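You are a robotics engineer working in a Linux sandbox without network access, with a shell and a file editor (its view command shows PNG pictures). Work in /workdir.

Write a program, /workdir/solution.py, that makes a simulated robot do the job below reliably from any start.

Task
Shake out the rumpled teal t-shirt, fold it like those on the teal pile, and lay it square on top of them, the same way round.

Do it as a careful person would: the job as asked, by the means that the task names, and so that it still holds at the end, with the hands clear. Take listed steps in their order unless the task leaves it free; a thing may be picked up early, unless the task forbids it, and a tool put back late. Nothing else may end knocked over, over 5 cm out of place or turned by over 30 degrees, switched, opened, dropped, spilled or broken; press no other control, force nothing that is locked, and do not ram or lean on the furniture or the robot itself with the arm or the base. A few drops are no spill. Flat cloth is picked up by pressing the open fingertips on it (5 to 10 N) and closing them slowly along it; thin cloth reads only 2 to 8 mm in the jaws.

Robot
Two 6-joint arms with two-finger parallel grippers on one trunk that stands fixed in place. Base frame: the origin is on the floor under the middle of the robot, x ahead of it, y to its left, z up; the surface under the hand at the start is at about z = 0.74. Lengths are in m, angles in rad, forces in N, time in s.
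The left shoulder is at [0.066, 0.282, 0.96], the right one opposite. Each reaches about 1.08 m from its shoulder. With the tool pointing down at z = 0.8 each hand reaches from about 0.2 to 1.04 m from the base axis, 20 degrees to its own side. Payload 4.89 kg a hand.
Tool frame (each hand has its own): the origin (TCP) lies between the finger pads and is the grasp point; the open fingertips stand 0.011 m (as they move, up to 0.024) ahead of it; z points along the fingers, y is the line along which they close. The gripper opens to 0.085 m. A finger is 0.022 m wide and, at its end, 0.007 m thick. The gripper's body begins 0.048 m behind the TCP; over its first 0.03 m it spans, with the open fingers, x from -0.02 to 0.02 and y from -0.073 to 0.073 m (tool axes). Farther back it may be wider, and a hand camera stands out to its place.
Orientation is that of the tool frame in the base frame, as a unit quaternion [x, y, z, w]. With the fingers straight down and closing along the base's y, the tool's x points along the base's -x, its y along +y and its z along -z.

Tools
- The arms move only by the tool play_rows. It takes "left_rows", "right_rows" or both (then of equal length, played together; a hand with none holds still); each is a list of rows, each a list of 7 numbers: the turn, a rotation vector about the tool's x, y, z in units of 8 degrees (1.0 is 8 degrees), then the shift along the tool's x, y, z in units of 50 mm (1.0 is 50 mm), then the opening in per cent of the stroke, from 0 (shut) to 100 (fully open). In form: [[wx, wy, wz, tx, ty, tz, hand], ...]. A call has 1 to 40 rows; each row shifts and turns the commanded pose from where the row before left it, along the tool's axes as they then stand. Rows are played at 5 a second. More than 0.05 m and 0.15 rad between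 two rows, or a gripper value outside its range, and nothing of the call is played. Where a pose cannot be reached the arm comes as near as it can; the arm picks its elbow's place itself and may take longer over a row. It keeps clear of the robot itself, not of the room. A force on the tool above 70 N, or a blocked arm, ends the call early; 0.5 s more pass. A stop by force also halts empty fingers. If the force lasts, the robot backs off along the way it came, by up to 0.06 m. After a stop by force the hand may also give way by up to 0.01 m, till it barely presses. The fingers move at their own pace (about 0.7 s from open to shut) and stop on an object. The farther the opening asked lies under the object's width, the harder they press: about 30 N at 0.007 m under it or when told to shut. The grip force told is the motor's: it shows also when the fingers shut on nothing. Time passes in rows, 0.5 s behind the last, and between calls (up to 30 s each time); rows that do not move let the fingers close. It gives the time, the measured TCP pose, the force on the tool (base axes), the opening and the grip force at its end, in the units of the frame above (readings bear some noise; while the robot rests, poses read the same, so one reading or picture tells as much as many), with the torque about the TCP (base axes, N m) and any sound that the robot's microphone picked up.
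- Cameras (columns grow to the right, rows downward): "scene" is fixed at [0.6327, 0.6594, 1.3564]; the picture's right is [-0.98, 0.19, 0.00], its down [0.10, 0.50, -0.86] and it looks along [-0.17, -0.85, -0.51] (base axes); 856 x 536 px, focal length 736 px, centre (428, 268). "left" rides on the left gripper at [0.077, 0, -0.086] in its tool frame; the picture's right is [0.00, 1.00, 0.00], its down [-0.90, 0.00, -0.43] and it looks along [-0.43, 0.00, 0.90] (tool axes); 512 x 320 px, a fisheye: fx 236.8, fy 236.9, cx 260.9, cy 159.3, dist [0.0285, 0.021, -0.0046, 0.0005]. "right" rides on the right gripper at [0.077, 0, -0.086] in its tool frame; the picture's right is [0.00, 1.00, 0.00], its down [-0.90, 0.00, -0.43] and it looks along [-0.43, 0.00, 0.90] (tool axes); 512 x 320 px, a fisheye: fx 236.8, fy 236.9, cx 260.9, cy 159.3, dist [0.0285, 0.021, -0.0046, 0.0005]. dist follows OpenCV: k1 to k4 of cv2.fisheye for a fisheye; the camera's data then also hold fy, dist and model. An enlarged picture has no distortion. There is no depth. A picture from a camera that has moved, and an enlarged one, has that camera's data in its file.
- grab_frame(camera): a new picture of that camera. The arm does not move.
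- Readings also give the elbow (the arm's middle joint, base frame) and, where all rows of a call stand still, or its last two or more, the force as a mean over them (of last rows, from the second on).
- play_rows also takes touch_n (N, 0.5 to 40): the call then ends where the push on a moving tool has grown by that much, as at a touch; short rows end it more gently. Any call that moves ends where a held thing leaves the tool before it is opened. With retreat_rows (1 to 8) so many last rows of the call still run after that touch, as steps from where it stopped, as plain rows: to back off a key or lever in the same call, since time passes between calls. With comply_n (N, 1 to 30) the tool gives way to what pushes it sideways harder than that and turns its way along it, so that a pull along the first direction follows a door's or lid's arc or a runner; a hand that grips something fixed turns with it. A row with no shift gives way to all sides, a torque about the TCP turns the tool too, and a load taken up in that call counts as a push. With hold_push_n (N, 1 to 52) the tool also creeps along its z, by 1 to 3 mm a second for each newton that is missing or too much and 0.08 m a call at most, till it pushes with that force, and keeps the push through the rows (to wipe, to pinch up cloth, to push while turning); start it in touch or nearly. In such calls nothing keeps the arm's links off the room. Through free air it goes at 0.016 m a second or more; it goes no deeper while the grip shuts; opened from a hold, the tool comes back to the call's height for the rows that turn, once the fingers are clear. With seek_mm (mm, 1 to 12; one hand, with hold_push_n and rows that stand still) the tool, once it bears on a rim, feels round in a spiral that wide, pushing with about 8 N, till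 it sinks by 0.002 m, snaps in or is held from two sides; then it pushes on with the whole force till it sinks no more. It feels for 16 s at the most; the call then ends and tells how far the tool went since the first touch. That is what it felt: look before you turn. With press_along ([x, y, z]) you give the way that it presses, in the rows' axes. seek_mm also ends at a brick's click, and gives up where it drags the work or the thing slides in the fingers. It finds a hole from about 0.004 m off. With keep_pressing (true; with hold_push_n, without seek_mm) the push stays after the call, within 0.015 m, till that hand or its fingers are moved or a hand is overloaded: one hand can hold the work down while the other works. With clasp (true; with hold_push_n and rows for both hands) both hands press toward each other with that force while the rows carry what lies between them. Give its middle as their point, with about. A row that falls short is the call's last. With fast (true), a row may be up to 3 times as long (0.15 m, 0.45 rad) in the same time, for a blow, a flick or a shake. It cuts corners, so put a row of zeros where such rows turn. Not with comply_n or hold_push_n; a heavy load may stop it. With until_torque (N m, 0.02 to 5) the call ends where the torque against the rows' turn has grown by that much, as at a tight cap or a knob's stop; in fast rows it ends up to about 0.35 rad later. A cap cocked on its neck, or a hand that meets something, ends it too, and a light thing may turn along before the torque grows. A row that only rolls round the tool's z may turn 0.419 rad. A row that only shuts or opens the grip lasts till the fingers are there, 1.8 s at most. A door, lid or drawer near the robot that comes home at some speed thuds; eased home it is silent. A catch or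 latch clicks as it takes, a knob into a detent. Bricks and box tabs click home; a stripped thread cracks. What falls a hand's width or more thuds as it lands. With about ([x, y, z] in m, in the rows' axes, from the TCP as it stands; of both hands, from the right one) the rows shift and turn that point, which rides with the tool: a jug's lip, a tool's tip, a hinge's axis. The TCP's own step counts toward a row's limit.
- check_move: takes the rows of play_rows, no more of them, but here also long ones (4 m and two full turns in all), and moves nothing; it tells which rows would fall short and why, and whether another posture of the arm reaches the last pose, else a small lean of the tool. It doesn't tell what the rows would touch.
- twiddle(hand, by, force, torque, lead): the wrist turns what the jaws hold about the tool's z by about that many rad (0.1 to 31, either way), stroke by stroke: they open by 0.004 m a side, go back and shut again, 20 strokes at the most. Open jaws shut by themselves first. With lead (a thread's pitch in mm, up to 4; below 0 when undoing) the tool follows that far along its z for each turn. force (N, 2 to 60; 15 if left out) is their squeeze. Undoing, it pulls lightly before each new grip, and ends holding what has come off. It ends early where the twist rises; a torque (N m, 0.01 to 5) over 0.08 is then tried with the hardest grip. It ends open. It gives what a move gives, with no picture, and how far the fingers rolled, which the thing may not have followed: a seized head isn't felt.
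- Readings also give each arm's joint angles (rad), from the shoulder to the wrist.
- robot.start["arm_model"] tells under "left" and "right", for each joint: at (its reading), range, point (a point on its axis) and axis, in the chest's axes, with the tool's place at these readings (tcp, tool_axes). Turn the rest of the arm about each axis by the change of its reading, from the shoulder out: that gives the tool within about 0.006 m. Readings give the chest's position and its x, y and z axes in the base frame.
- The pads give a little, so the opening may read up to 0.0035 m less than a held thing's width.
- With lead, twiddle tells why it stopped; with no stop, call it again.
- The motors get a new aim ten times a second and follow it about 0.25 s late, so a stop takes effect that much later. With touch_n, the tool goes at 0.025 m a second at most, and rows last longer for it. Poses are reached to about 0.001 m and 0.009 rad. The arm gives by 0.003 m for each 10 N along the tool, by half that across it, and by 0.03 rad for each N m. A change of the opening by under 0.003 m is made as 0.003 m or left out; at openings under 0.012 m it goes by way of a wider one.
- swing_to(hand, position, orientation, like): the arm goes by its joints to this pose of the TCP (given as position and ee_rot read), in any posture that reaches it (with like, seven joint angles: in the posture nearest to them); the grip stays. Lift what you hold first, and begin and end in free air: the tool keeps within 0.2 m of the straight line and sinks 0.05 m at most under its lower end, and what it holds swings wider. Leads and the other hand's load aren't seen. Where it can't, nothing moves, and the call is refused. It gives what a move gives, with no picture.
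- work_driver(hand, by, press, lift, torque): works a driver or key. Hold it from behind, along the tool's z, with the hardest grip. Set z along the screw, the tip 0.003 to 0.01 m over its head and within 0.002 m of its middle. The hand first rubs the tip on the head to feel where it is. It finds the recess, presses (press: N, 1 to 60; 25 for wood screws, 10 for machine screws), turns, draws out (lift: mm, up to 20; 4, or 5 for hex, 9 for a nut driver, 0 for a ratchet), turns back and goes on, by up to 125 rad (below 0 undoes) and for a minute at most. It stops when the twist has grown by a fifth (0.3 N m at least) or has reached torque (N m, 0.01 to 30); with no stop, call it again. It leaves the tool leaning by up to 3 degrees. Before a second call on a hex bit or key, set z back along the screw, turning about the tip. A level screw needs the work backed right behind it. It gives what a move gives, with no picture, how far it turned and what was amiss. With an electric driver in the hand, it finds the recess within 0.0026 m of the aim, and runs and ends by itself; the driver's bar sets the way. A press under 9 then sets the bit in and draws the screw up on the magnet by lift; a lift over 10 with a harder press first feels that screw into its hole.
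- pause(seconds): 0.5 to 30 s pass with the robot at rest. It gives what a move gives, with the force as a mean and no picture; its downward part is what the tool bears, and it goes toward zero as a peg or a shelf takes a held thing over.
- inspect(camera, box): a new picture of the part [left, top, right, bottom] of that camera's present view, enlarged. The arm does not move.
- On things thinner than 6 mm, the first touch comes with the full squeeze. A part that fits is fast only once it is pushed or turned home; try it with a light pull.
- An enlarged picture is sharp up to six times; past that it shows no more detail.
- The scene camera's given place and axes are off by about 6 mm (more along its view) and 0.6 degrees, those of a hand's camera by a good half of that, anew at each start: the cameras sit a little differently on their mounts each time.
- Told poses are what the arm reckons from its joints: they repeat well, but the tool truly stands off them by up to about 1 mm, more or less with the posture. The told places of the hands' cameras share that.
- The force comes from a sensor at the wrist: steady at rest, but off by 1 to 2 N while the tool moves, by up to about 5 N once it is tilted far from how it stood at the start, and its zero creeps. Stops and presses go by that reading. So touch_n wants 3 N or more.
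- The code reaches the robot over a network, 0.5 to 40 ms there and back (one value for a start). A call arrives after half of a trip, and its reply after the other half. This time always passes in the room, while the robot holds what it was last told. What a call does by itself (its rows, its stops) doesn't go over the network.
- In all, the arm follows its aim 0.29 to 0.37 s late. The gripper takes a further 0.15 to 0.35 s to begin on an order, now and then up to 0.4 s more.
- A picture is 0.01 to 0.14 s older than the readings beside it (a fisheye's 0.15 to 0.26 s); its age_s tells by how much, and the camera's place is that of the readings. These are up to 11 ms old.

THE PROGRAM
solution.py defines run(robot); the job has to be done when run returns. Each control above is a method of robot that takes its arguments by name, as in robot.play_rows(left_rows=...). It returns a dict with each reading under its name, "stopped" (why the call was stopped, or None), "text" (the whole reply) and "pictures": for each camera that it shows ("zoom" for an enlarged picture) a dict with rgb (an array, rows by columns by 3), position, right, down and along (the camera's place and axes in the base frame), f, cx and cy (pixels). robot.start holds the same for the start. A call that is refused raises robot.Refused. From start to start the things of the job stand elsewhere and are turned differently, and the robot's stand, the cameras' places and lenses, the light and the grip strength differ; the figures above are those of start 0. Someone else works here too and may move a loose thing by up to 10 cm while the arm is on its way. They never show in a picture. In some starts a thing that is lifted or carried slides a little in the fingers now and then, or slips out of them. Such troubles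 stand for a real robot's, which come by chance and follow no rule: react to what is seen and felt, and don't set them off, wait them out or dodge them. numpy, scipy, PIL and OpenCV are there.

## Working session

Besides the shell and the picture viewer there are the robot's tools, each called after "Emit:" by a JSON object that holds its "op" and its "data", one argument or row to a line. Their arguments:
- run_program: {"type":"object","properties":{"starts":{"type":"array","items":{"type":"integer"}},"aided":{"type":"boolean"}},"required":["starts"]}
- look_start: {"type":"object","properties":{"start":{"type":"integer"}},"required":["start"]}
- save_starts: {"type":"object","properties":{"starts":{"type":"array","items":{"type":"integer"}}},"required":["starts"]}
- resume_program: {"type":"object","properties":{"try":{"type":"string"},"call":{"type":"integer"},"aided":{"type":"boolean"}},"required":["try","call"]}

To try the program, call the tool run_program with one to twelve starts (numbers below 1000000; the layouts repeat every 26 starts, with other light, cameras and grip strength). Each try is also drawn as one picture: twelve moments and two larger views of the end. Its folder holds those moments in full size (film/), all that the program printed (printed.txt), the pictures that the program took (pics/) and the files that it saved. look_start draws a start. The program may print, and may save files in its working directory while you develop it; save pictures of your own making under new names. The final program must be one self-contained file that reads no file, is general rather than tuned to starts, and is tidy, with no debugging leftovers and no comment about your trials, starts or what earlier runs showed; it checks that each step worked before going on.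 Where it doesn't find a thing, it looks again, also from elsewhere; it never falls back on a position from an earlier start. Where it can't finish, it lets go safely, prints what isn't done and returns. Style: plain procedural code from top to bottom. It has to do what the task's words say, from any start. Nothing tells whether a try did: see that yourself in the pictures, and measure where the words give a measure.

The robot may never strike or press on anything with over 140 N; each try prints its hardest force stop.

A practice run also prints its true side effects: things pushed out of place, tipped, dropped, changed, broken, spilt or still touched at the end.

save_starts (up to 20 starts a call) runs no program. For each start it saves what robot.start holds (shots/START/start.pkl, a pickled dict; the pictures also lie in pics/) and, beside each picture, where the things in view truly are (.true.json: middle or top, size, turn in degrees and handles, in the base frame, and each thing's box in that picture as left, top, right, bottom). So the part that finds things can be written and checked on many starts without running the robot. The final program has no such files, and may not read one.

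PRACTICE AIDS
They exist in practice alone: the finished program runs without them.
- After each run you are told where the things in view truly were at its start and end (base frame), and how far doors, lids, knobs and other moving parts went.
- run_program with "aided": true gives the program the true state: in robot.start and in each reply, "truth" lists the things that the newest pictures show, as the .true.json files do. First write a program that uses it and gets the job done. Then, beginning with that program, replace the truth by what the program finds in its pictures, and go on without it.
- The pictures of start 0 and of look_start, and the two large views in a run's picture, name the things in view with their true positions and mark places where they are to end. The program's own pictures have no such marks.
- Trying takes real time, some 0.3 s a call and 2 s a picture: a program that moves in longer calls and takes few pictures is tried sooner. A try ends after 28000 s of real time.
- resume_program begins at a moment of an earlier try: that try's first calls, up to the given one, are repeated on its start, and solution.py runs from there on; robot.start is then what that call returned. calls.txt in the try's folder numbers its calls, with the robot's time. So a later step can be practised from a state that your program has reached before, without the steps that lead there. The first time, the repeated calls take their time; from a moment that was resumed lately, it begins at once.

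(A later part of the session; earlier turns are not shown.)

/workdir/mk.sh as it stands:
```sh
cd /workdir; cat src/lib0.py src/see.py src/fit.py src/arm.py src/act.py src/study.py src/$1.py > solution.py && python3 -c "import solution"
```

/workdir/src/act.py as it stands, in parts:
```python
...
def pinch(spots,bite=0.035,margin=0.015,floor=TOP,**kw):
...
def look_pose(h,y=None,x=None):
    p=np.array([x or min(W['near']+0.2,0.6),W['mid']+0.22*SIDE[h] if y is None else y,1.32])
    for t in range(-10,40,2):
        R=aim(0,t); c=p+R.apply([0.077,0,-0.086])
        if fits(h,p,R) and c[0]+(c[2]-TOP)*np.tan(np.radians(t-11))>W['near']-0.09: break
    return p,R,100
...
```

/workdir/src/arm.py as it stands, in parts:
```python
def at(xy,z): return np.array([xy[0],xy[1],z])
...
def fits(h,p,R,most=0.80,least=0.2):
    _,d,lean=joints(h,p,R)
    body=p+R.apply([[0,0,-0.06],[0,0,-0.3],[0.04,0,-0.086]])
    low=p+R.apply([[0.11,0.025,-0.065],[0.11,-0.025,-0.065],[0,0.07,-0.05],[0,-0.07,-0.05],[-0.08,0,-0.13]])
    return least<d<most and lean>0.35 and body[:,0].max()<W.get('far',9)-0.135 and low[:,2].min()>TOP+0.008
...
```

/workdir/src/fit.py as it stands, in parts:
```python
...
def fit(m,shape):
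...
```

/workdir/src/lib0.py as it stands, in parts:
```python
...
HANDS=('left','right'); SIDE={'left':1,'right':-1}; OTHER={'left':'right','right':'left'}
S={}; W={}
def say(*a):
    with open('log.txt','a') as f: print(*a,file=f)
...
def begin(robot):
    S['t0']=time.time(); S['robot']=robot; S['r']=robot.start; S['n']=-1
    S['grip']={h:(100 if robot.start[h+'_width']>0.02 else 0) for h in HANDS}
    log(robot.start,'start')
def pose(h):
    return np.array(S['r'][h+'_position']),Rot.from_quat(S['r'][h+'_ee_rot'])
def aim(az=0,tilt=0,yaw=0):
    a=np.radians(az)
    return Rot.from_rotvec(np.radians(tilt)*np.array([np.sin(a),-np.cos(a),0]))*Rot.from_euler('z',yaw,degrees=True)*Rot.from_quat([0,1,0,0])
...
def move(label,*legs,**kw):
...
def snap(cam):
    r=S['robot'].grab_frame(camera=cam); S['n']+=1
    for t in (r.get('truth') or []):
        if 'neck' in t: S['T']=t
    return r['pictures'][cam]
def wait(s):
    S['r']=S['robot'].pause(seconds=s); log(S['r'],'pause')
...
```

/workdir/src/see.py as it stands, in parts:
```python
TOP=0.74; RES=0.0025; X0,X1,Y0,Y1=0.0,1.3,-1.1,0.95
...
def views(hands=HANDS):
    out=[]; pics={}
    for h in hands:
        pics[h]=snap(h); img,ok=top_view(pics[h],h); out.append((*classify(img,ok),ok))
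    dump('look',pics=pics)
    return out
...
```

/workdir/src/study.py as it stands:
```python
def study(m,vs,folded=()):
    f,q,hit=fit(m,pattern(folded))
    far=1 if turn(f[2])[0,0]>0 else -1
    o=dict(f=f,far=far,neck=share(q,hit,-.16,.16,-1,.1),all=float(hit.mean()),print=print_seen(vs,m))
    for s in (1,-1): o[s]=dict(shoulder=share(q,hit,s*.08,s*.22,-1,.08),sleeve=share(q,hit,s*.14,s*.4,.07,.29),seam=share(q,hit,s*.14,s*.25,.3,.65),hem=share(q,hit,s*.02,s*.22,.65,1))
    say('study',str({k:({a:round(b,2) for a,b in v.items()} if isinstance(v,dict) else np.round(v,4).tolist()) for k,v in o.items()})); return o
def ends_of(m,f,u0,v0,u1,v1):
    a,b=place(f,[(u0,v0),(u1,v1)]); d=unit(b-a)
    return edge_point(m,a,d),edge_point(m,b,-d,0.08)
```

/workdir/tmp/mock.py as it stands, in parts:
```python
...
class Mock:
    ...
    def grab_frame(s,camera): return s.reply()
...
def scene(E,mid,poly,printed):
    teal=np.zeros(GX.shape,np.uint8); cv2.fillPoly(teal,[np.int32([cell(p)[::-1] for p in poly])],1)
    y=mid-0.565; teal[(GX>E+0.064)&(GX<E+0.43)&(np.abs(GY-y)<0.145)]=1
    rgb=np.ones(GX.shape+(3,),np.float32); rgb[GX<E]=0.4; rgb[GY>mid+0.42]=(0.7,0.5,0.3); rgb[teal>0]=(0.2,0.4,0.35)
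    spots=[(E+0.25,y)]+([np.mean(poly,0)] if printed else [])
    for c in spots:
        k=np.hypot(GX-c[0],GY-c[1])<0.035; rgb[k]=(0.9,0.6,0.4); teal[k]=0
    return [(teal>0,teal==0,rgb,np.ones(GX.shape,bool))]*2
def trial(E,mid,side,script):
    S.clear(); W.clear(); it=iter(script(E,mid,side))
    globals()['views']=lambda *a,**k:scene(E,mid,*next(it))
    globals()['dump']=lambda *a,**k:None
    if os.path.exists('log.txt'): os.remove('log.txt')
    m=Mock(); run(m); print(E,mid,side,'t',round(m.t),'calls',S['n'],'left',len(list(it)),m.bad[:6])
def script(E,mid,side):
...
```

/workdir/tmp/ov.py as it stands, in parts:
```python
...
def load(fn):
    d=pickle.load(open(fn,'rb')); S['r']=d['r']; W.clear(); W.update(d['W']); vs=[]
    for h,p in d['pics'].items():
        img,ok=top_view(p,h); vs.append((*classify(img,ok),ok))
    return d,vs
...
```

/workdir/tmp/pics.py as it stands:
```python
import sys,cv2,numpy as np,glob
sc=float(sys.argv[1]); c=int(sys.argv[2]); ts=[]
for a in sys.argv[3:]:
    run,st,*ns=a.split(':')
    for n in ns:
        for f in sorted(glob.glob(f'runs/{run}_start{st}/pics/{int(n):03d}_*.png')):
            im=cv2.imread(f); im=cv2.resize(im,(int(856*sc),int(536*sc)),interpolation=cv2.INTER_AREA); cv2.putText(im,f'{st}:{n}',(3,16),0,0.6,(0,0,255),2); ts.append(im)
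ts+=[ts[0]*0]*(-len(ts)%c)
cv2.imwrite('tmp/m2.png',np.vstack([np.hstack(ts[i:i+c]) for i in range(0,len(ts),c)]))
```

```bash
cd /workdir; grep -v '^      T' runs/011_start13/log.txt | cut -c1-200; ls runs/011_start13/pics | grep png | tr '\n' ' '; python3 tmp/sheet.py 011 : 1.0; python3 tmp/pics.py 0.6 3 011:13:$(ls runs/011_start13/pics | grep scene.png | cut -c1-3 | sed 's/^0//' | tr '\n' ':' | sed 's/:$//')
```

```text
  0 start t=117.7 R0 | l [0.497, 0.203, 1.321] F[-0.7, -0.2, -0.5] w0.0851 g0.1 | r [0.497, -0.24, 1.32] F[0.1, -0.4, 0.0] w0.0851 g0.1
study {'f': [0.4112, 0.2976, 3.213], 'far': -1, 'neck': 0.6849, 'all': 0.6946, 'print': 0.0, 1: {'shoulder': 0.3, 'sleeve': 0.0, 'seam': 0.44, 'hem': 0.9}, -1: {'shoulder': 0.94, 'sleeve': 0.79, 'seam
study {'f': [0.5116, 0.3014, 3.1854], 'far': -1, 'neck': 0.2277, 'all': 0.4576, 'print': 0.0, 1: {'shoulder': 0.23, 'sleeve': 0.0, 'seam': 0.45, 'hem': 0.89}, -1: {'shoulder': 0.03, 'sleeve': 0.09, 's
pinch {'left': (array([0.75, 0.18]), array([-176.,    0., -180.])), 'right': (array([ 0.683, -0.346]), array([ 94.,   0., 180.]))}
  3 above[4] t=120.0 R6 | l [0.748, 0.175, 0.831] F[1.0, 0.1, 0.1] w0.0391 g0.1 | r [0.678, -0.344, 0.833] F[0.7, -0.1, 0.3] w0.0391 g0.1
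  4 pinch[10] t=123.7 R40 | l [0.752, 0.16, 0.766] F[0.4, 0.4, 2.4] w0.004 g7.5 | r [0.664, -0.347, 0.766] F[1.7, 0.0, 4.6] w0.0032 g4.9
  5 fold[13] t=127.3 R89 | l [0.371, 0.134, 0.774] F[2.1, 0.8, 7.0] w0.004 g6.9 | r [0.53, -0.356, 0.772] F[0.3, 0.7, 0.2] w0.0032 g5.8
  7 open[7] t=131.5 R133 | l [0.322, 0.13, 0.853] F[-0.6, 1.0, 1.2] w0.0256 g0.1 | r [0.479, -0.36, 0.852] F[0.0, 0.5, 0.2] w0.026 g0.1
  8 look[5] t=134.3 R136 | l [0.497, 0.203, 1.319] F[-0.2, -0.9, -1.1] w0.0851 g0.1 | r [0.497, -0.238, 1.321] F[0.3, -0.3, 0.1] w0.0851 g0.1
pinch {'left': (array([ 0.323, -0.37 ]), array([ -86.,  -20., -180.])), 'right': (array([ 0.602, -0.35 ]), array([ 94., -20., 180.]))}
 12 above[6] t=137.3 R144 | l [0.33, -0.362, 0.834] F[1.3, 0.5, 0.6] w0.0452 g0.1 | r [0.594, -0.359, 0.832] F[0.1, -0.5, 0.2] w0.0452 g0.0
 13 pinch[10] t=140.7 R176 | l [0.347, -0.36, 0.769] F[0.7, 0.3, 6.7] w0.004 g22.7 | r [0.579, -0.361, 0.77] F[2.4, 0.0, 13.2] w0.0044 g23.3
 14 hem[19] t=145.4 R236 | l [0.303, 0.206, 0.785] F[0.2, -0.9, 0.9] w0.0036 g22.5 | r [0.54, 0.223, 0.781] F[-0.2, -1.0, 2.4] w0.004 g22.9
 16 open[7] t=148.9 R279 | l [0.299, 0.256, 0.864] F[0.2, -0.9, -1.1] w0.0253 g0.1 | r [0.537, 0.272, 0.86] F[0.2, -0.4, 0.4] w0.0253 g0.0
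 17 look[5] t=150.5 R281 | l [0.498, 0.202, 1.32] F[0.5, -0.1, -0.8] w0.0851 g0.0 | r [0.495, -0.24, 1.319] F[-0.1, 0.4, 0.4] w0.0851 g0.0
pinch {'left': (array([0.547, 0.003]), array([ 94.,   0., 180.])), 'right': (array([ 0.273, -0.017]), array([  94.,    0., -180.]))}
 21 above[4] t=152.3 R287 | l [0.536, 0.002, 0.832] F[0.2, -0.8, -0.3] w0.0452 g0.0 | r [0.274, -0.021, 0.831] F[1.0, 0.2, 0.2] w0.0452 g0.1
 22 pinch[10] t=156.2 R336 | l [0.525, 0.0, 0.773] F[3.8, 0.6, 17.8] w0.004 g22.8 | r [0.298, -0.013, 0.77] F[-2.9, -0.8, 14.1] w0.0021 g22.4
 23 flip[20] t=162.0 R391 | l [0.789, -0.328, 1.178] F[0.7, 4.6, 5.6] w0.0036 g23.0 | r [0.788, -0.556, 1.189] F[-0.3, 0.6, -0.3] w0.0021 g22.5
 25 lay[13] t=165.4 R427 | l [0.388, -0.331, 0.815] F[2.0, 0.4, 0.4] w0.0032 g22.8 | r [0.387, -0.559, 0.816] F[2.4, 0.2, 2.3] w0.0021 g23.1
 27 open[7] t=168.9 R457 | l [0.388, -0.28, 0.894] F[1.9, 0.5, 1.2] w0.0344 g0.0 | r [0.388, -0.61, 0.894] F[0.3, 0.0, 0.2] w0.034 g0.1
 28 look[5] t=170.5 R459 | l [0.499, 0.2, 1.321] F[-0.5, -0.1, -0.7] w0.0851 g0.1 | r [0.496, -0.443, 1.32] F[0.1, -0.4, 0.4] w0.0847 g0.0
pinch {'right': (array([ 0.548, -0.587]), array([180.,   0., 180.]))}
 32 above[4] t=172.1 R465 | l [0.499, 0.2, 1.321] F[-0.3, -0.2, -0.2] w0.0851 g0.1 | r [0.544, -0.577, 0.869] F[-0.1, 0.3, 1.7] w0.0547 g0.0
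 33 pinch[10] t=176.6 R522 | l [0.499, 0.2, 1.321] F[0.3, 0.2, -0.4] w0.0851 g0.1 | r [0.549, -0.56, 0.81] F[-0.5, -2.8, 17.6] w0.0084 g22.5
 34 slide[9] t=179.0 R559 | l [0.5, 0.2, 1.321] F[0.2, -0.1, -0.4] w0.0851 g0.1 | r [0.549, -0.732, 0.811] F[0.0, 3.3, 3.6] w0.0072 g20.1
 36 open[7] t=181.8 R591 | l [0.5, 0.2, 1.321] F[-0.2, -0.5, -1.2] w0.0851 g0.1 | r [0.548, -0.783, 0.892] F[0.0, -0.1, 0.0] w0.034 g0.0
 37 look[4] t=183.9 R595 | l [0.5, 0.2, 1.321] F[0.2, -0.6, -0.1] w0.0851 g0.1 | r [0.497, -0.594, 1.32] F[0.0, -0.2, 0.3] w0.0851 g0.0
081_left.png 082_right.png 087_scene.png 091_left.png 092_right.png 093_scene.png 098_scene.png 101_left.png 102_right.png 103_scene.png 108_scene.png 110_scene.png 113_left.png 114_right.png 115_scene.png 119_scene.png 122_right.png 123_scene.png 
```

View /workdir/tmp/m2.png

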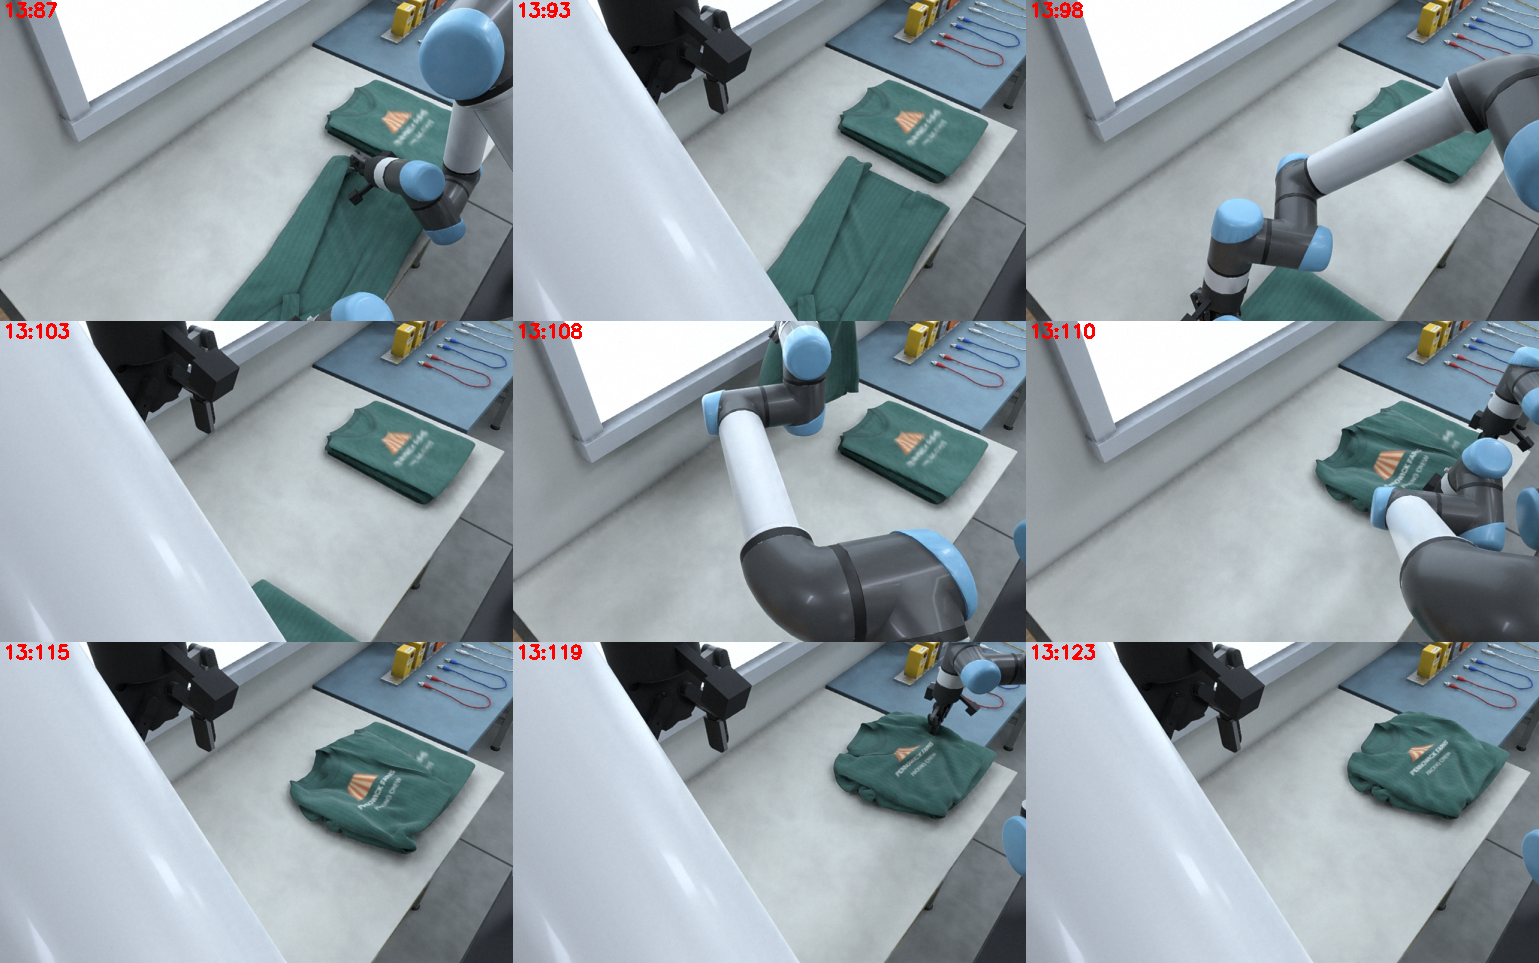

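View /workdir/tmp/m1.png

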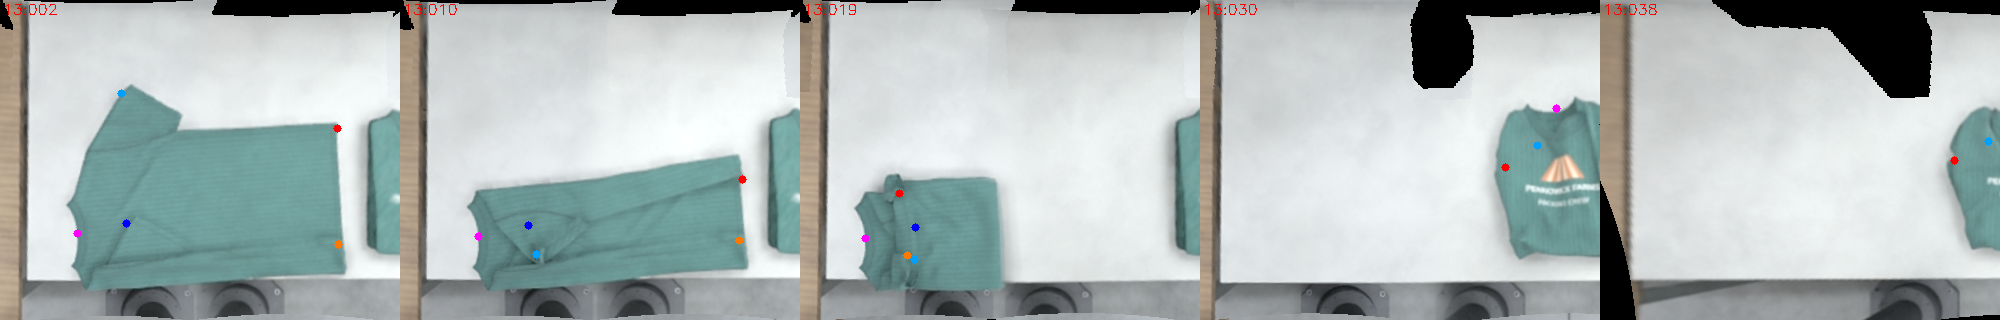

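```bash
cd /workdir; SH=0.2 python3 tmp/sheet.py 011 2: 1.6; python3 - <<'EOF'
import cv2,numpy as np
o=[]
for n in (115,123):
    im=cv2.imread(f'runs/011_start13/pics/{n}_scene.png')[90:380,460:856]; o.append(cv2.resize(im,None,fx=2,fy=2,interpolation=cv2.INTER_CUBIC))
cv2.imwrite('tmp/m2.png',np.hstack(o))
EOF
```

```text
(no output)
```

View /workdir/tmp/m2.png

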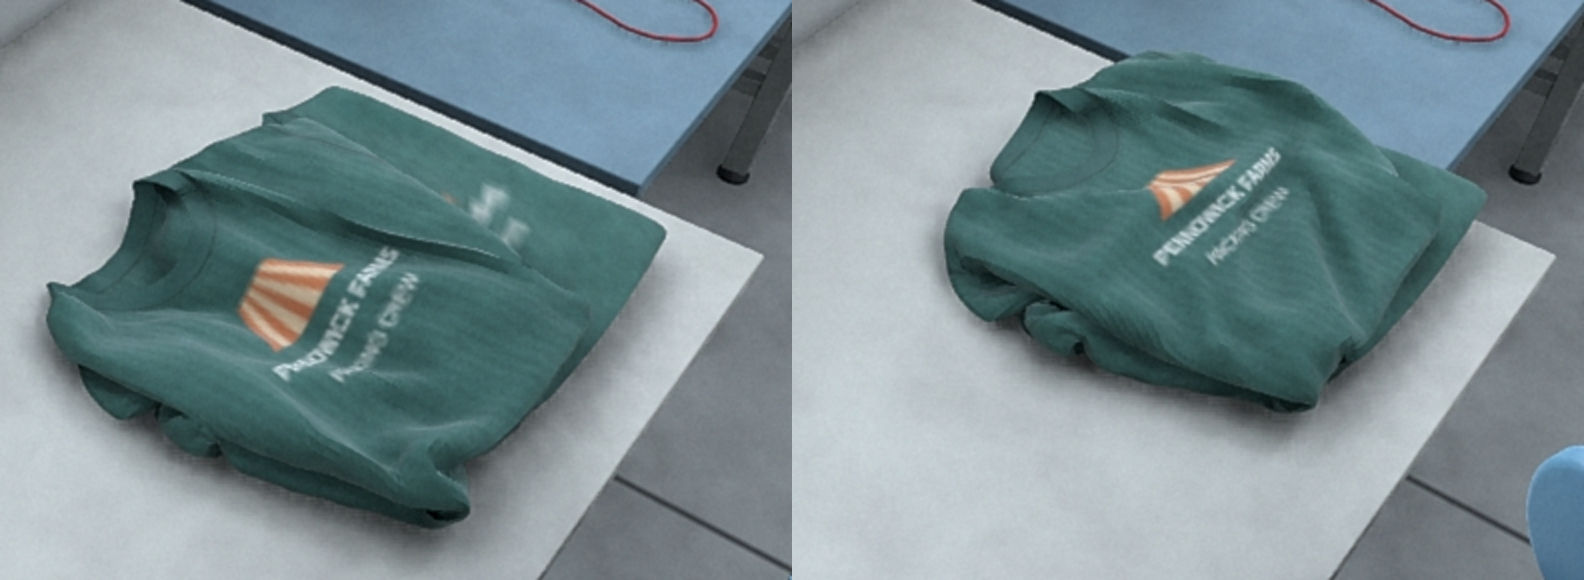

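View /workdir/tmp/m1.png

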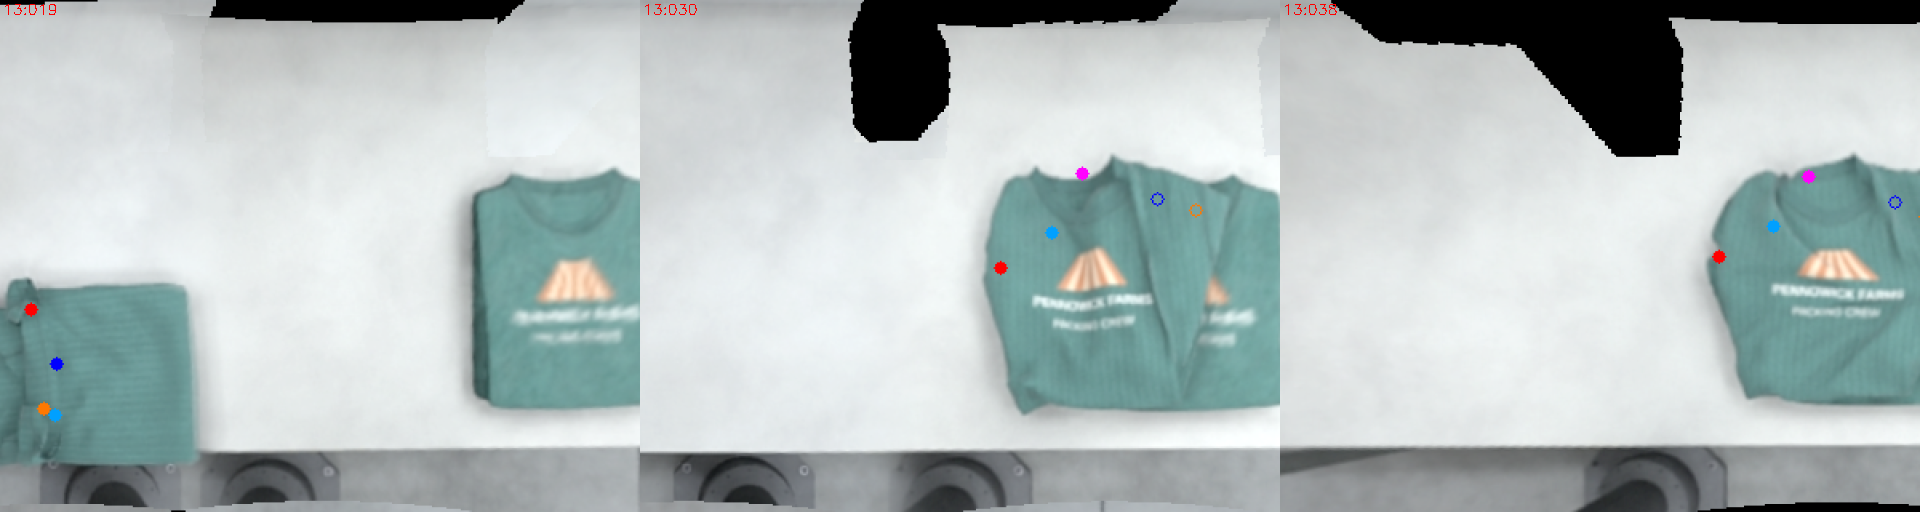

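```bash
cd /workdir; cat > src/e6.py <<'EOF'
def run(robot):
    begin(robot)
    def tell():
        for t in (S['r'].get('truth') or []): say('   ',{k:v for k,v in t.items() if k not in ('box','own_corners')})
    tell()
    h='right'; x,y=0.55,-0.584-0.143
    R=aim(90,15,90)
    move('over',{h:([x,y-0.05,0.9],R,100)},fast=True)
    move('down',{h:([x,y-0.04,TOP+0.024],R,100)})
    snap('scene')
    move('push',{h:([x,y+0.04,TOP+0.024],R,100),'step':0.005},touch_n=10)
    wait(0.5); snap('scene'); tell()
    move('up',{h:(pose(h)[0]+[0,-0.03,0],None,100)},{h:(pose(h)[0]+[0,-0.03,0.3],None,100)})
    snap('scene'); tell()
EOF
sh mk.sh e6; python3 - <<'EOF'
import json,glob
for s in range(26):
    for f in sorted(glob.glob(f'/workdir/shots/{s}/pics/*scene.true.json')):
        t=json.load(open(f)); t=t if isinstance(t,list) else t.get('things',t)
        print(s,[(k.get('name'),k.get('middle'),k.get('turn')) for k in t])
EOF
```

```text
0 [('teal t-shirt', None, None)]
1 [('teal t-shirt', None, None)]
2 [('teal t-shirt', None, None), ('folded teal t-shirt', None, None), ('folded teal t-shirt', None, None)]
3 [('teal t-shirt', None, None)]
4 [('teal t-shirt', None, None), ('folded teal t-shirt', None, None), ('folded teal t-shirt', None, None)]
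5 [('teal t-shirt', None, None), ('folded teal t-shirt', None, None)]
6 [('teal t-shirt', None, None), ('folded teal t-shirt', None, None), ('folded teal t-shirt', None, None)]
7 [('teal t-shirt', None, None), ('folded teal t-shirt', None, None)]
8 [('teal t-shirt', None, None), ('folded teal t-shirt', None, None), ('folded teal t-shirt', None, None)]
9 [('teal t-shirt', None, None)]
10 [('teal t-shirt', None, None), ('folded teal t-shirt', None, None), ('folded teal t-shirt', None, None)]
11 [('teal t-shirt', None, None), ('folded teal t-shirt', None, None), ('folded teal t-shirt', None, None)]
12 [('teal t-shirt', None, None)]
13 [('teal t-shirt', None, None), ('folded teal t-shirt', None, None), ('folded teal t-shirt', None, None)]
14 [('teal t-shirt', None, None), ('folded teal t-shirt', None, None), ('folded teal t-shirt', None, None)]
15 [('teal t-shirt', None, None)]
16 [('teal t-shirt', None, None)]
17 [('teal t-shirt', None, None)]
18 [('teal t-shirt', None, None), ('folded teal t-shirt', None, None), ('folded teal t-shirt', None, None)]
19 [('teal t-shirt', None, None), ('folded teal t-shirt', None, None)]
20 [('teal t-shirt', None, None)]
21 [('teal t-shirt', None, None), ('folded teal t-shirt', None, None), ('folded teal t-shirt', None, None)]
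22 [('teal t-shirt', None, None), ('folded teal t-shirt', None, None), ('folded teal t-shirt', None, None)]
23 [('teal t-shirt', None, None)]
24 [('teal t-shirt', None, None), ('folded teal t-shirt', None, None), ('folded teal t-shirt', None, None)]
25 [('teal t-shirt', None, None), ('folded teal t-shirt', None, None), ('folded teal t-shirt', None, None)]
```

Emit:
{"op": "run_program", "data": {
  "starts": [13],
  "aided": true
}}

```text
start 13: the program ran to its end; ended at 10 s after 8 calls; force stops 0; side effects: none; picture: runs/012_start13/film.png
truly, at the start (base frame, m): teal t-shirt middle [0.525, -0.085, 0.785], its own corners (two of the hem, then the upper outer ends) [[0.528, -0.097, 0.795], [0.602, -0.045, 0.741], [0.551, -0.091, 0.741], [0.482, 0.033, 0.741]], the middle of its top edge [0.517, -0.047, 0.744], 13% lying open; folded teal t-shirt middle [0.541, -0.584, 0.769], turned -89.0 degrees; folded teal t-shirt middle [0.558, -0.579, 0.749], turned -91.0 degrees
truly, at the end (base frame, m): teal t-shirt middle [0.525, -0.085, 0.785], its own corners (two of the hem, then the upper outer ends) [[0.528, -0.097, 0.795], [0.602, -0.045, 0.741], [0.551, -0.091, 0.741], [0.482, 0.033, 0.741]], the middle of its top edge [0.517, -0.047, 0.744], 13% lying open; folded teal t-shirt middle [0.54, -0.537, 0.769], turned -89.0 degrees; folded teal t-shirt middle [0.555, -0.541, 0.749], turned -91.0 degrees
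```

```bash
cd /workdir; grep -v '^      T' runs/012_start13/log.txt | cut -c1-330; python3 tmp/pics.py 0.8 2 012:13:$(ls runs/012_start13/pics | grep scene.png | cut -c1-3 | sed 's/^0*//' | tr '\n' ':' | sed 's/:$//')
python3 - <<'EOF'
import json,glob
for s in range(26):
    o={}
    for f in sorted(glob.glob(f'/workdir/shots/{s}/pics/*.true.json')):
        t=json.load(open(f)); t=t if isinstance(t,list) else t.get('things',t)
        for k in t:
            if 'folded' in k['name']: o[str({a:b for a,b in k.items() if a not in('box','name')})]=1
    print(s,list(o))
EOF
```

```text
  0 start t=0.0 R0 | l [0.666, 0.249, 1.075] F[0.0, 0.0, 0.0] w0.0851 g0.1 | r [0.634, -0.33, 1.042] F[0.0, 0.0, 0.0] w0.0851 g0.2
    {'name': 'teal t-shirt', 'centre': [0.525, -0.085, 0.785], 'corners': [[0.444, -0.147, 0.826], [0.614, -0.151, 0.741], [0.652, 0.013, 0.742], [0.433, 0.029, 0.741]], 'top_z': 0.873, 'lies_open': 0.13, 'neck': [0.517, -0.047, 0.744]}
    {'name': 'folded teal t-shirt', 'centre': [0.541, -0.584, 0.769], 'size': [0.286, 0.372, 0.02], 'yaw': -89.0, 'tilt': 0, 'foot_top_z': [0.76, 0.779]}
    {'name': 'folded teal t-shirt', 'centre': [0.558, -0.579, 0.749], 'size': [0.286, 0.372, 0.02], 'yaw': -91.0, 'tilt': 0, 'foot_top_z': [0.736, 0.762]}
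  1 over[4] t=1.6 R2 | l [0.666, 0.249, 1.076] F[-0.5, 0.9, -0.2] w0.0851 g0.0 | r [0.548, -0.777, 0.901] F[0.0, 0.0, 0.2] w0.0851 g0.0
  2 down[3] t=2.8 R3 | l [0.666, 0.248, 1.076] F[0.1, -0.1, -0.1] w0.0851 g0.0 | r [0.551, -0.767, 0.763] F[0.1, 0.7, 0.7] w0.0851 g0.1
  4 push[16] t=6.8 R10 STOP stopped in row 16 (right hand): the force on the tool changed by as much as was asked; the | l [0.666, 0.248, 1.076] F[-0.4, 0.3, 0.3] w0.0851 g0.1 | r [0.55, -0.694, 0.764] F[-0.1, 0.4, 0.7] w0.0851 g0.1
  5 pause t=7.8 R10 | l [0.666, 0.248, 1.076] F[-0.1, 0.2, 0.6] w0.0851 g0.0 | r [0.55, -0.695, 0.764] F[0.2, 0.5, 0.6] w0.0851 g0.0
    {'name': 'teal t-shirt', 'centre': [0.525, -0.085, 0.785], 'corners': [[0.444, -0.147, 0.826], [0.614, -0.151, 0.741], [0.652, 0.013, 0.742], [0.433, 0.029, 0.741]], 'top_z': 0.873, 'lies_open': 0.13, 'neck': [0.517, -0.047, 0.744]}
    {'name': 'folded teal t-shirt', 'centre': [0.555, -0.541, 0.749], 'size': [0.286, 0.372, 0.02], 'yaw': -91.0, 'tilt': 0, 'foot_top_z': [0.736, 0.762]}
    {'name': 'folded teal t-shirt', 'centre': [0.54, -0.537, 0.769], 'size': [0.286, 0.372, 0.02], 'yaw': -89.0, 'tilt': 0, 'foot_top_z': [0.76, 0.779]}
    {'name': 'red plug', 'centre': [0.679, -1.058, 0.747], 'size': [0.014, 0.014, 0.056], 'yaw': -90.0, 'tilt': 90, 'foot_top_z': [0.74, 0.754]}
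  7 up[8] t=10.0 R14 | l [0.666, 0.248, 1.076] F[0.5, -0.1, 0.0] w0.0851 g0.2 | r [0.55, -0.726, 1.063] F[-0.1, -0.4, -0.5] w0.0851 g0.0
    {'name': 'teal t-shirt', 'centre': [0.525, -0.085, 0.785], 'corners': [[0.444, -0.147, 0.826], [0.614, -0.151, 0.741], [0.652, 0.013, 0.742], [0.433, 0.029, 0.741]], 'top_z': 0.873, 'lies_open': 0.13, 'neck': [0.517, -0.047, 0.744]}
    {'name': 'folded teal t-shirt', 'centre': [0.54, -0.537, 0.769], 'size': [0.286, 0.372, 0.02], 'yaw': -89.0, 'tilt': 0, 'foot_top_z': [0.76, 0.779]}
    {'name': 'folded teal t-shirt', 'centre': [0.555, -0.541, 0.749], 'size': [0.286, 0.372, 0.02], 'yaw': -91.0, 'tilt': 0, 'foot_top_z': [0.736, 0.762]}
0 []
1 []
2 ["{'centre': [0.691, -0.584, 0.769], 'size': [0.286, 0.372, 0.02], 'yaw': -89.0, 'tilt': 0, 'foot_top_z': [0.76, 0.779]}", "{'centre': [0.708, -0.579, 0.749], 'size': [0.286, 0.372, 0.02], 'yaw': -91.0, 'tilt': 0, 'foot_top_z': [0.736, 0.762]}"]
3 []
4 ["{'centre': [0.691, -0.534, 0.769], 'size': [0.286, 0.372, 0.02], 'yaw': -89.0, 'tilt': 0, 'foot_top_z': [0.76, 0.779]}", "{'centre': [0.708, -0.529, 0.749], 'size': [0.286, 0.372, 0.02], 'yaw': -91.0, 'tilt': 0, 'foot_top_z': [0.736, 0.762]}"]
5 ["{'centre': [0.741, -0.584, 0.769], 'size': [0.286, 0.372, 0.02], 'yaw': -89.0, 'tilt': 0, 'foot_top_z': [0.76, 0.779]}"]
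6 ["{'centre': [0.691, -0.434, 0.769], 'size': [0.286, 0.372, 0.02], 'yaw': -89.0, 'tilt': 0, 'foot_top_z': [0.76, 0.779]}", "{'centre': [0.708, -0.429, 0.749], 'size': [0.286, 0.372, 0.02], 'yaw': -91.0, 'tilt': 0, 'foot_top_z': [0.736, 0.762]}"]
7 ["{'centre': [0.691, -0.584, 0.769], 'size': [0.286, 0.372, 0.02], 'yaw': -89.0, 'tilt': 0, 'foot_top_z': [0.76, 0.779]}"]
8 ["{'centre': [0.691, -0.534, 0.769], 'size': [0.286, 0.372, 0.02], 'yaw': -89.0, 'tilt': 0, 'foot_top_z': [0.76, 0.779]}", "{'centre': [0.708, -0.529, 0.749], 'size': [0.286, 0.372, 0.02], 'yaw': -91.0, 'tilt': 0, 'foot_top_z': [0.736, 0.762]}"]
9 []
10 ["{'centre': [0.741, -0.484, 0.769], 'size': [0.286, 0.372, 0.02], 'yaw': -89.0, 'tilt': 0, 'foot_top_z': [0.76, 0.779]}", "{'centre': [0.758, -0.479, 0.749], 'size': [0.286, 0.372, 0.02], 'yaw': -91.0, 'tilt': 0, 'foot_top_z': [0.736, 0.762]}"]
11 ["{'centre': [0.741, -0.484, 0.769], 'size': [0.286, 0.372, 0.02], 'yaw': -89.0, 'tilt': 0, 'foot_top_z': [0.76, 0.779]}", "{'centre': [0.758, -0.479, 0.749], 'size': [0.286, 0.372, 0.02], 'yaw': -91.0, 'tilt': 0, 'foot_top_z': [0.736, 0.762]}"]
12 []
13 ["{'centre': [0.541, -0.584, 0.769], 'size': [0.286, 0.372, 0.02], 'yaw': -89.0, 'tilt': 0, 'foot_top_z': [0.76, 0.779]}", "{'centre': [0.558, -0.579, 0.749], 'size': [0.286, 0.372, 0.02], 'yaw': -91.0, 'tilt': 0, 'foot_top_z': [0.736, 0.762]}"]
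14 ["{'centre': [0.541, -0.484, 0.769], 'size': [0.286, 0.372, 0.02], 'yaw': -89.0, 'tilt': 0, 'foot_top_z': [0.76, 0.779]}", "{'centre': [0.558, -0.479, 0.749], 'size': [0.286, 0.372, 0.02], 'yaw': -91.0, 'tilt': 0, 'foot_top_z': [0.736, 0.762]}"]
15 []
16 []
17 []
18 ["{'centre': [0.641, -0.584, 0.769], 'size': [0.286, 0.372, 0.02], 'yaw': -89.0, 'tilt': 0, 'foot_top_z': [0.76, 0.779]}", "{'centre': [0.658, -0.579, 0.749], 'size': [0.286, 0.372, 0.02], 'yaw': -91.0, 'tilt': 0, 'foot_top_z': [0.736, 0.762]}"]
19 ["{'centre': [0.591, -0.484, 0.769], 'size': [0.286, 0.372, 0.02], 'yaw': -89.0, 'tilt': 0, 'foot_top_z': [0.76, 0.779]}"]
20 []
21 ["{'centre': [0.641, -0.534, 0.769], 'size': [0.286, 0.372, 0.02], 'yaw': -89.0, 'tilt': 0, 'foot_top_z': [0.76, 0.779]}", "{'centre': [0.658, -0.529, 0.749], 'size': [0.286, 0.372, 0.02], 'yaw': -91.0, 'tilt': 0, 'foot_top_z': [0.736, 0.762]}"]
22 ["{'centre': [0.691, -0.734, 0.769], 'size': [0.286, 0.372, 0.02], 'yaw': -89.0, 'tilt': 0, 'foot_top_z': [0.76, 0.779]}", "{'centre': [0.708, -0.729, 0.749], 'size': [0.286, 0.372, 0.02], 'yaw': -91.0, 'tilt': 0, 'foot_top_z': [0.736, 0.762]}"]
23 []
24 ["{'centre': [0.591, -0.534, 0.769], 'size': [0.286, 0.372, 0.02], 'yaw': -89.0, 'tilt': 0, 'foot_top_z': [0.76, 0.779]}", "{'centre': [0.608, -0.529, 0.749], 'size': [0.286, 0.372, 0.02], 'yaw': -91.0, 'tilt': 0, 'foot_top_z': [0.736, 0.762]}"]
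25 ["{'centre': [0.691, -0.434, 0.769], 'size': [0.286, 0.372, 0.02], 'yaw': -89.0, 'tilt': 0, 'foot_top_z': [0.76, 0.779]}", "{'centre': [0.708, -0.429, 0.749], 'size': [0.286, 0.372, 0.02], 'yaw': -91.0, 'tilt': 0, 'foot_top_z': [0.736, 0.762]}"]Traceback (most recent call last):
  File "/workdir/tmp/pics.py", line 6, in <module>
    for f in sorted(glob.glob(f'runs/{run}_start{st}/pics/{int(n):03d}_*.png')):
                                                           ~~~^^^
ValueError: invalid literal for int() with base 10: ''
```

View /workdir/tmp/m2.png

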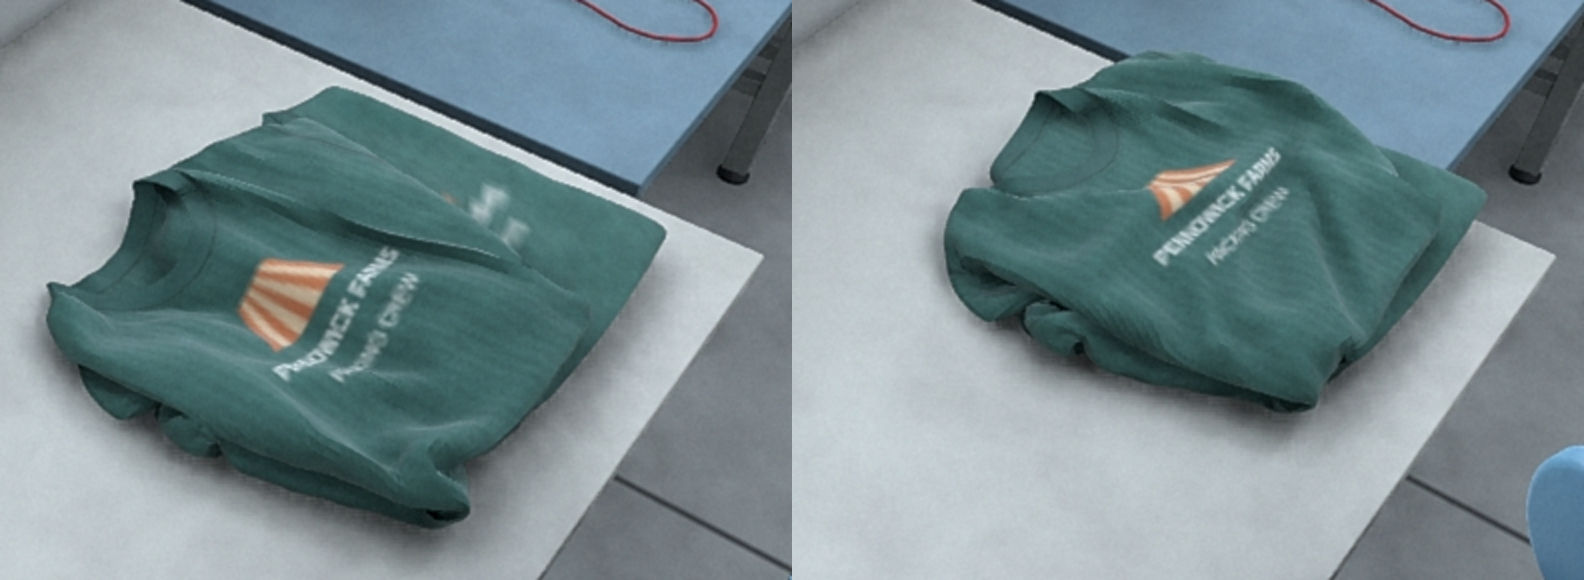

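```bash
cd /workdir; ls runs/012_start13/pics runs/012_start13/film; cat runs/012_start13/calls.txt | cut -c1-200; python3 - <<'EOF'
import cv2,numpy as np,glob
o=[cv2.resize(cv2.imread(f)[40:330,460:856],None,fx=1.5,fy=1.5,interpolation=cv2.INTER_CUBIC) for f in sorted(glob.glob('runs/012_start13/pics/*scene.png'))[-3:]]
cv2.imwrite('tmp/m2.png',np.hstack(o))
EOF
```

```text
runs/012_start13/film:
00_0s.png
01_0s.png
02_3s.png
03_3s.png
04_3s.png
05_8s.png
06_8s.png
07_10s.png
08_10s.png
09_10s.png
10_10s.png
11_10s.png

runs/012_start13/pics:
000_left.json
000_left.png
000_right.json
000_right.png
000_scene.json
000_scene.png
003_scene.json
003_scene.png
006_scene.json
006_scene.png
008_scene.json
008_scene.png
1 1.6 s play_rows
2 2.8 s play_rows
3 2.8 s grab_frame
4 6.8 s play_rows
5 7.8 s pause
6 7.8 s grab_frame
7 10.0 s play_rows
8 10.0 s grab_frame
```

View /workdir/tmp/m2.png

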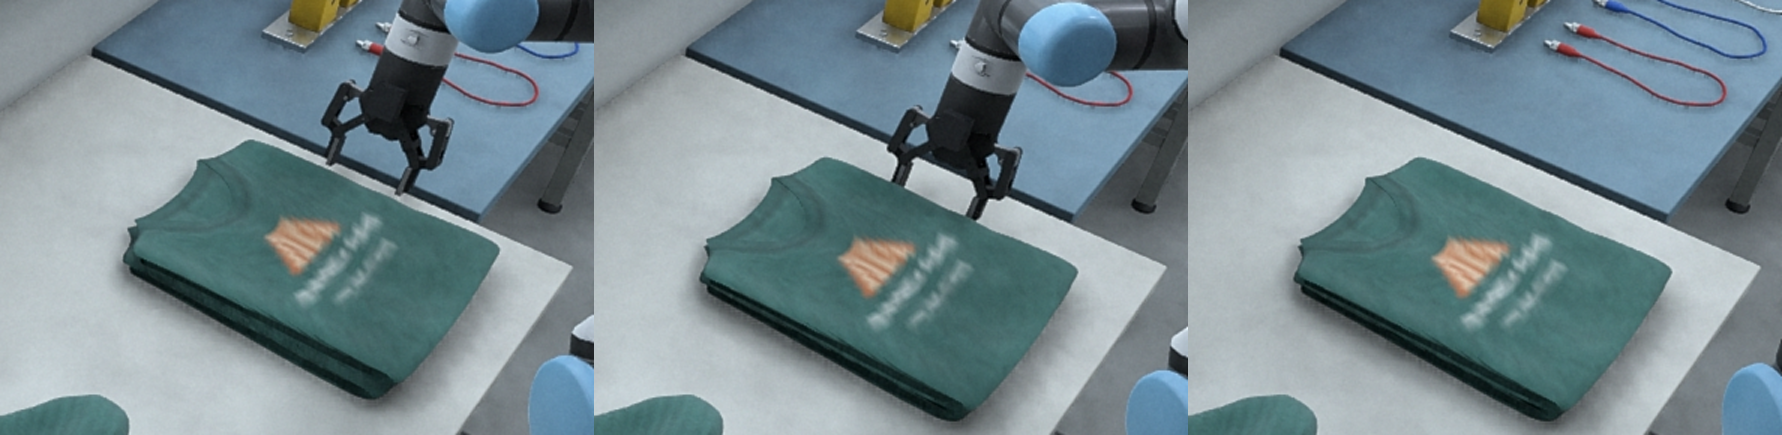

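```bash
cd /workdir; cat > src/pile.py <<'EOF'
def heading(a): return np.array([np.cos(a),np.sin(a)])
def side_pose(h,f,s,clear,lift=0,lean=25):
    inner=-s*heading(f[2]+np.pi/2); az=np.degrees(f[2])-90*s
    for t in range(lean,-21,-5):
        R=aim(az,t,np.degrees(f[2])-90*SIDE[h]); a=np.radians(t)
        p=at(f[:2]-inner*(HALF+clear+0.011*np.cos(a)),TOP+0.0045+0.011*abs(np.sin(a))+lift)-0.011*R.apply([0,0,1])
        if fits(h,p,R): return p,R,100
def push_pile(f,y):
    s=-np.sign(y-f[1]); h='right'; g=np.array([f[0],y,f[2]])
    def pose_at(f,clear,lift=0):
        R=aim(-90*s,25,90); a=np.radians(25)
        return {h:(at(f[:2]+[0,s*(HALF+clear+0.011*np.cos(a))],TOP+0.0045+0.011*np.sin(a)+lift)-0.011*R.apply([0,0,1]),R,100)}
    move('beside',pose_at(f,0.035,0.12),fast=True)
    move('push',pose_at(f,0.03)|{'n':4},pose_at(f,0)|{'n':3},pose_at(g,0)|{'step':0.02},pose_at(g,0.02)|{'n':2},pose_at(g,0.035,0.12))
    return g
def turn_pile(f,g):
    def both_sides(f,clear,lift=0,**kw): return dict({h:side_pose(h,f,SIDE[h],clear,lift) for h in HANDS},**kw)
    move('beside',both_sides(f,0.035,0.12),fast=True)
    move('down',both_sides(f,0.03,n=4),both_sides(f,0.004,n=3))
    for c in (0.002,0,-0.002):
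        move('clamp',both_sides(f,c,n=2))
    move('turn',*[both_sides(f+(g-f)*k,-0.002) for k in np.linspace(0,1,19)[1:]])
    move('free',both_sides(g,0.02,n=2),both_sides(g,0.035,0.12))
    return g
EOF
cat > src/e6.py <<'EOF'
def run(robot):
    begin(robot); W.update(near=0.29,far=0.99,mid=-0.02,left=0.4,pile=(np.array([0.3625,-0.7425]),np.array([0.715,-0.445])))
    def tell():
        snap('scene'); r=robot.grab_frame(camera='right')
        for t in (r.get('truth') or []):
            if 'folded' in t['name']: say('   ',t['centre'],t['yaw'],t['tilt'])
    home=np.array([0.548,-0.581,0]); f=push_pile(home,-0.41)
    move('look',{'right':look_pose('right',f[1])},fast=True); views(['right']); tell()
    g=turn_pile(f,np.array([0.47,-0.41,np.pi/2]))
    move('look',{'left':look_pose('left'),'right':look_pose('right',f[1])},fast=True); views(); tell()
    h='right'
    pinch({h:(np.array([0.53,0.03]),np.array([0,-1.0]))},bite=0.05)
    move('lift',{h:([0.5,-0.1,1.35],aim(0,20),0)},{h:([0.47,-0.41,1.35],aim(0,20),0)},{h:([0.47,-0.41,0.9],aim(0,0),0),'step':0.07},{h:(None,None,100),'n':4},{h:look_pose(h,f[1])},fast=True)
    views(['right']); tell()
    turn_pile(g,f)
    move('look',{'left':look_pose('left'),'right':look_pose('right',f[1])},fast=True); views(['right']); tell()
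    push_pile(f,home[1])
    move('look',{'right':look_pose('right',home[1])},fast=True); views(['right']); tell()
EOF
cat > mk.sh <<'EOF'
cd /workdir; cat src/lib0.py src/see.py src/fit.py src/arm.py src/act.py src/study.py src/pile.py src/$1.py > solution.py && python3 -c "import solution"
EOF
sh mk.sh e6; cat > tmp/mock6.py <<'EOF'
exec(open('/workdir/tmp/mock.py').read().split("if __name__")[0])
def script5(E,mid,side):
    for i in range(9): yield from list(script(E,mid,side))[5:6]
trial(0.2975,-0.019,-1,script5); print(open('log.txt').read()[-5000:])
EOF
python3 tmp/mock6.py | cut -c1-250 | head -3
```

```text
0.2975 -0.019 -1 t 51 calls 30 left 4 [(10, 'gap', 0.112), (10, 'gap', 0.099), (10, 'gap', 0.088), (10, 'gap', 0.08), (10, 'gap', 0.074), (10, 'gap', 0.074)]
  0 start t=0 R0 | l [0.55, 0.3, 1.08] F[0, 0, 0] w0.08499999999999999 g0 | r [0.55, -0.3, 1.08] F[0, 0, 0] w0.08499999999999999 g0
  1 beside[4] t=1.3 R0 | l [0.55, 0.3, 1.08] F[0, 0, 0] w0.08499999999999999 g0 | r [0.548, -0.774, 0.879] F[0, 0, 0] w0.08499999999999999 g0
```

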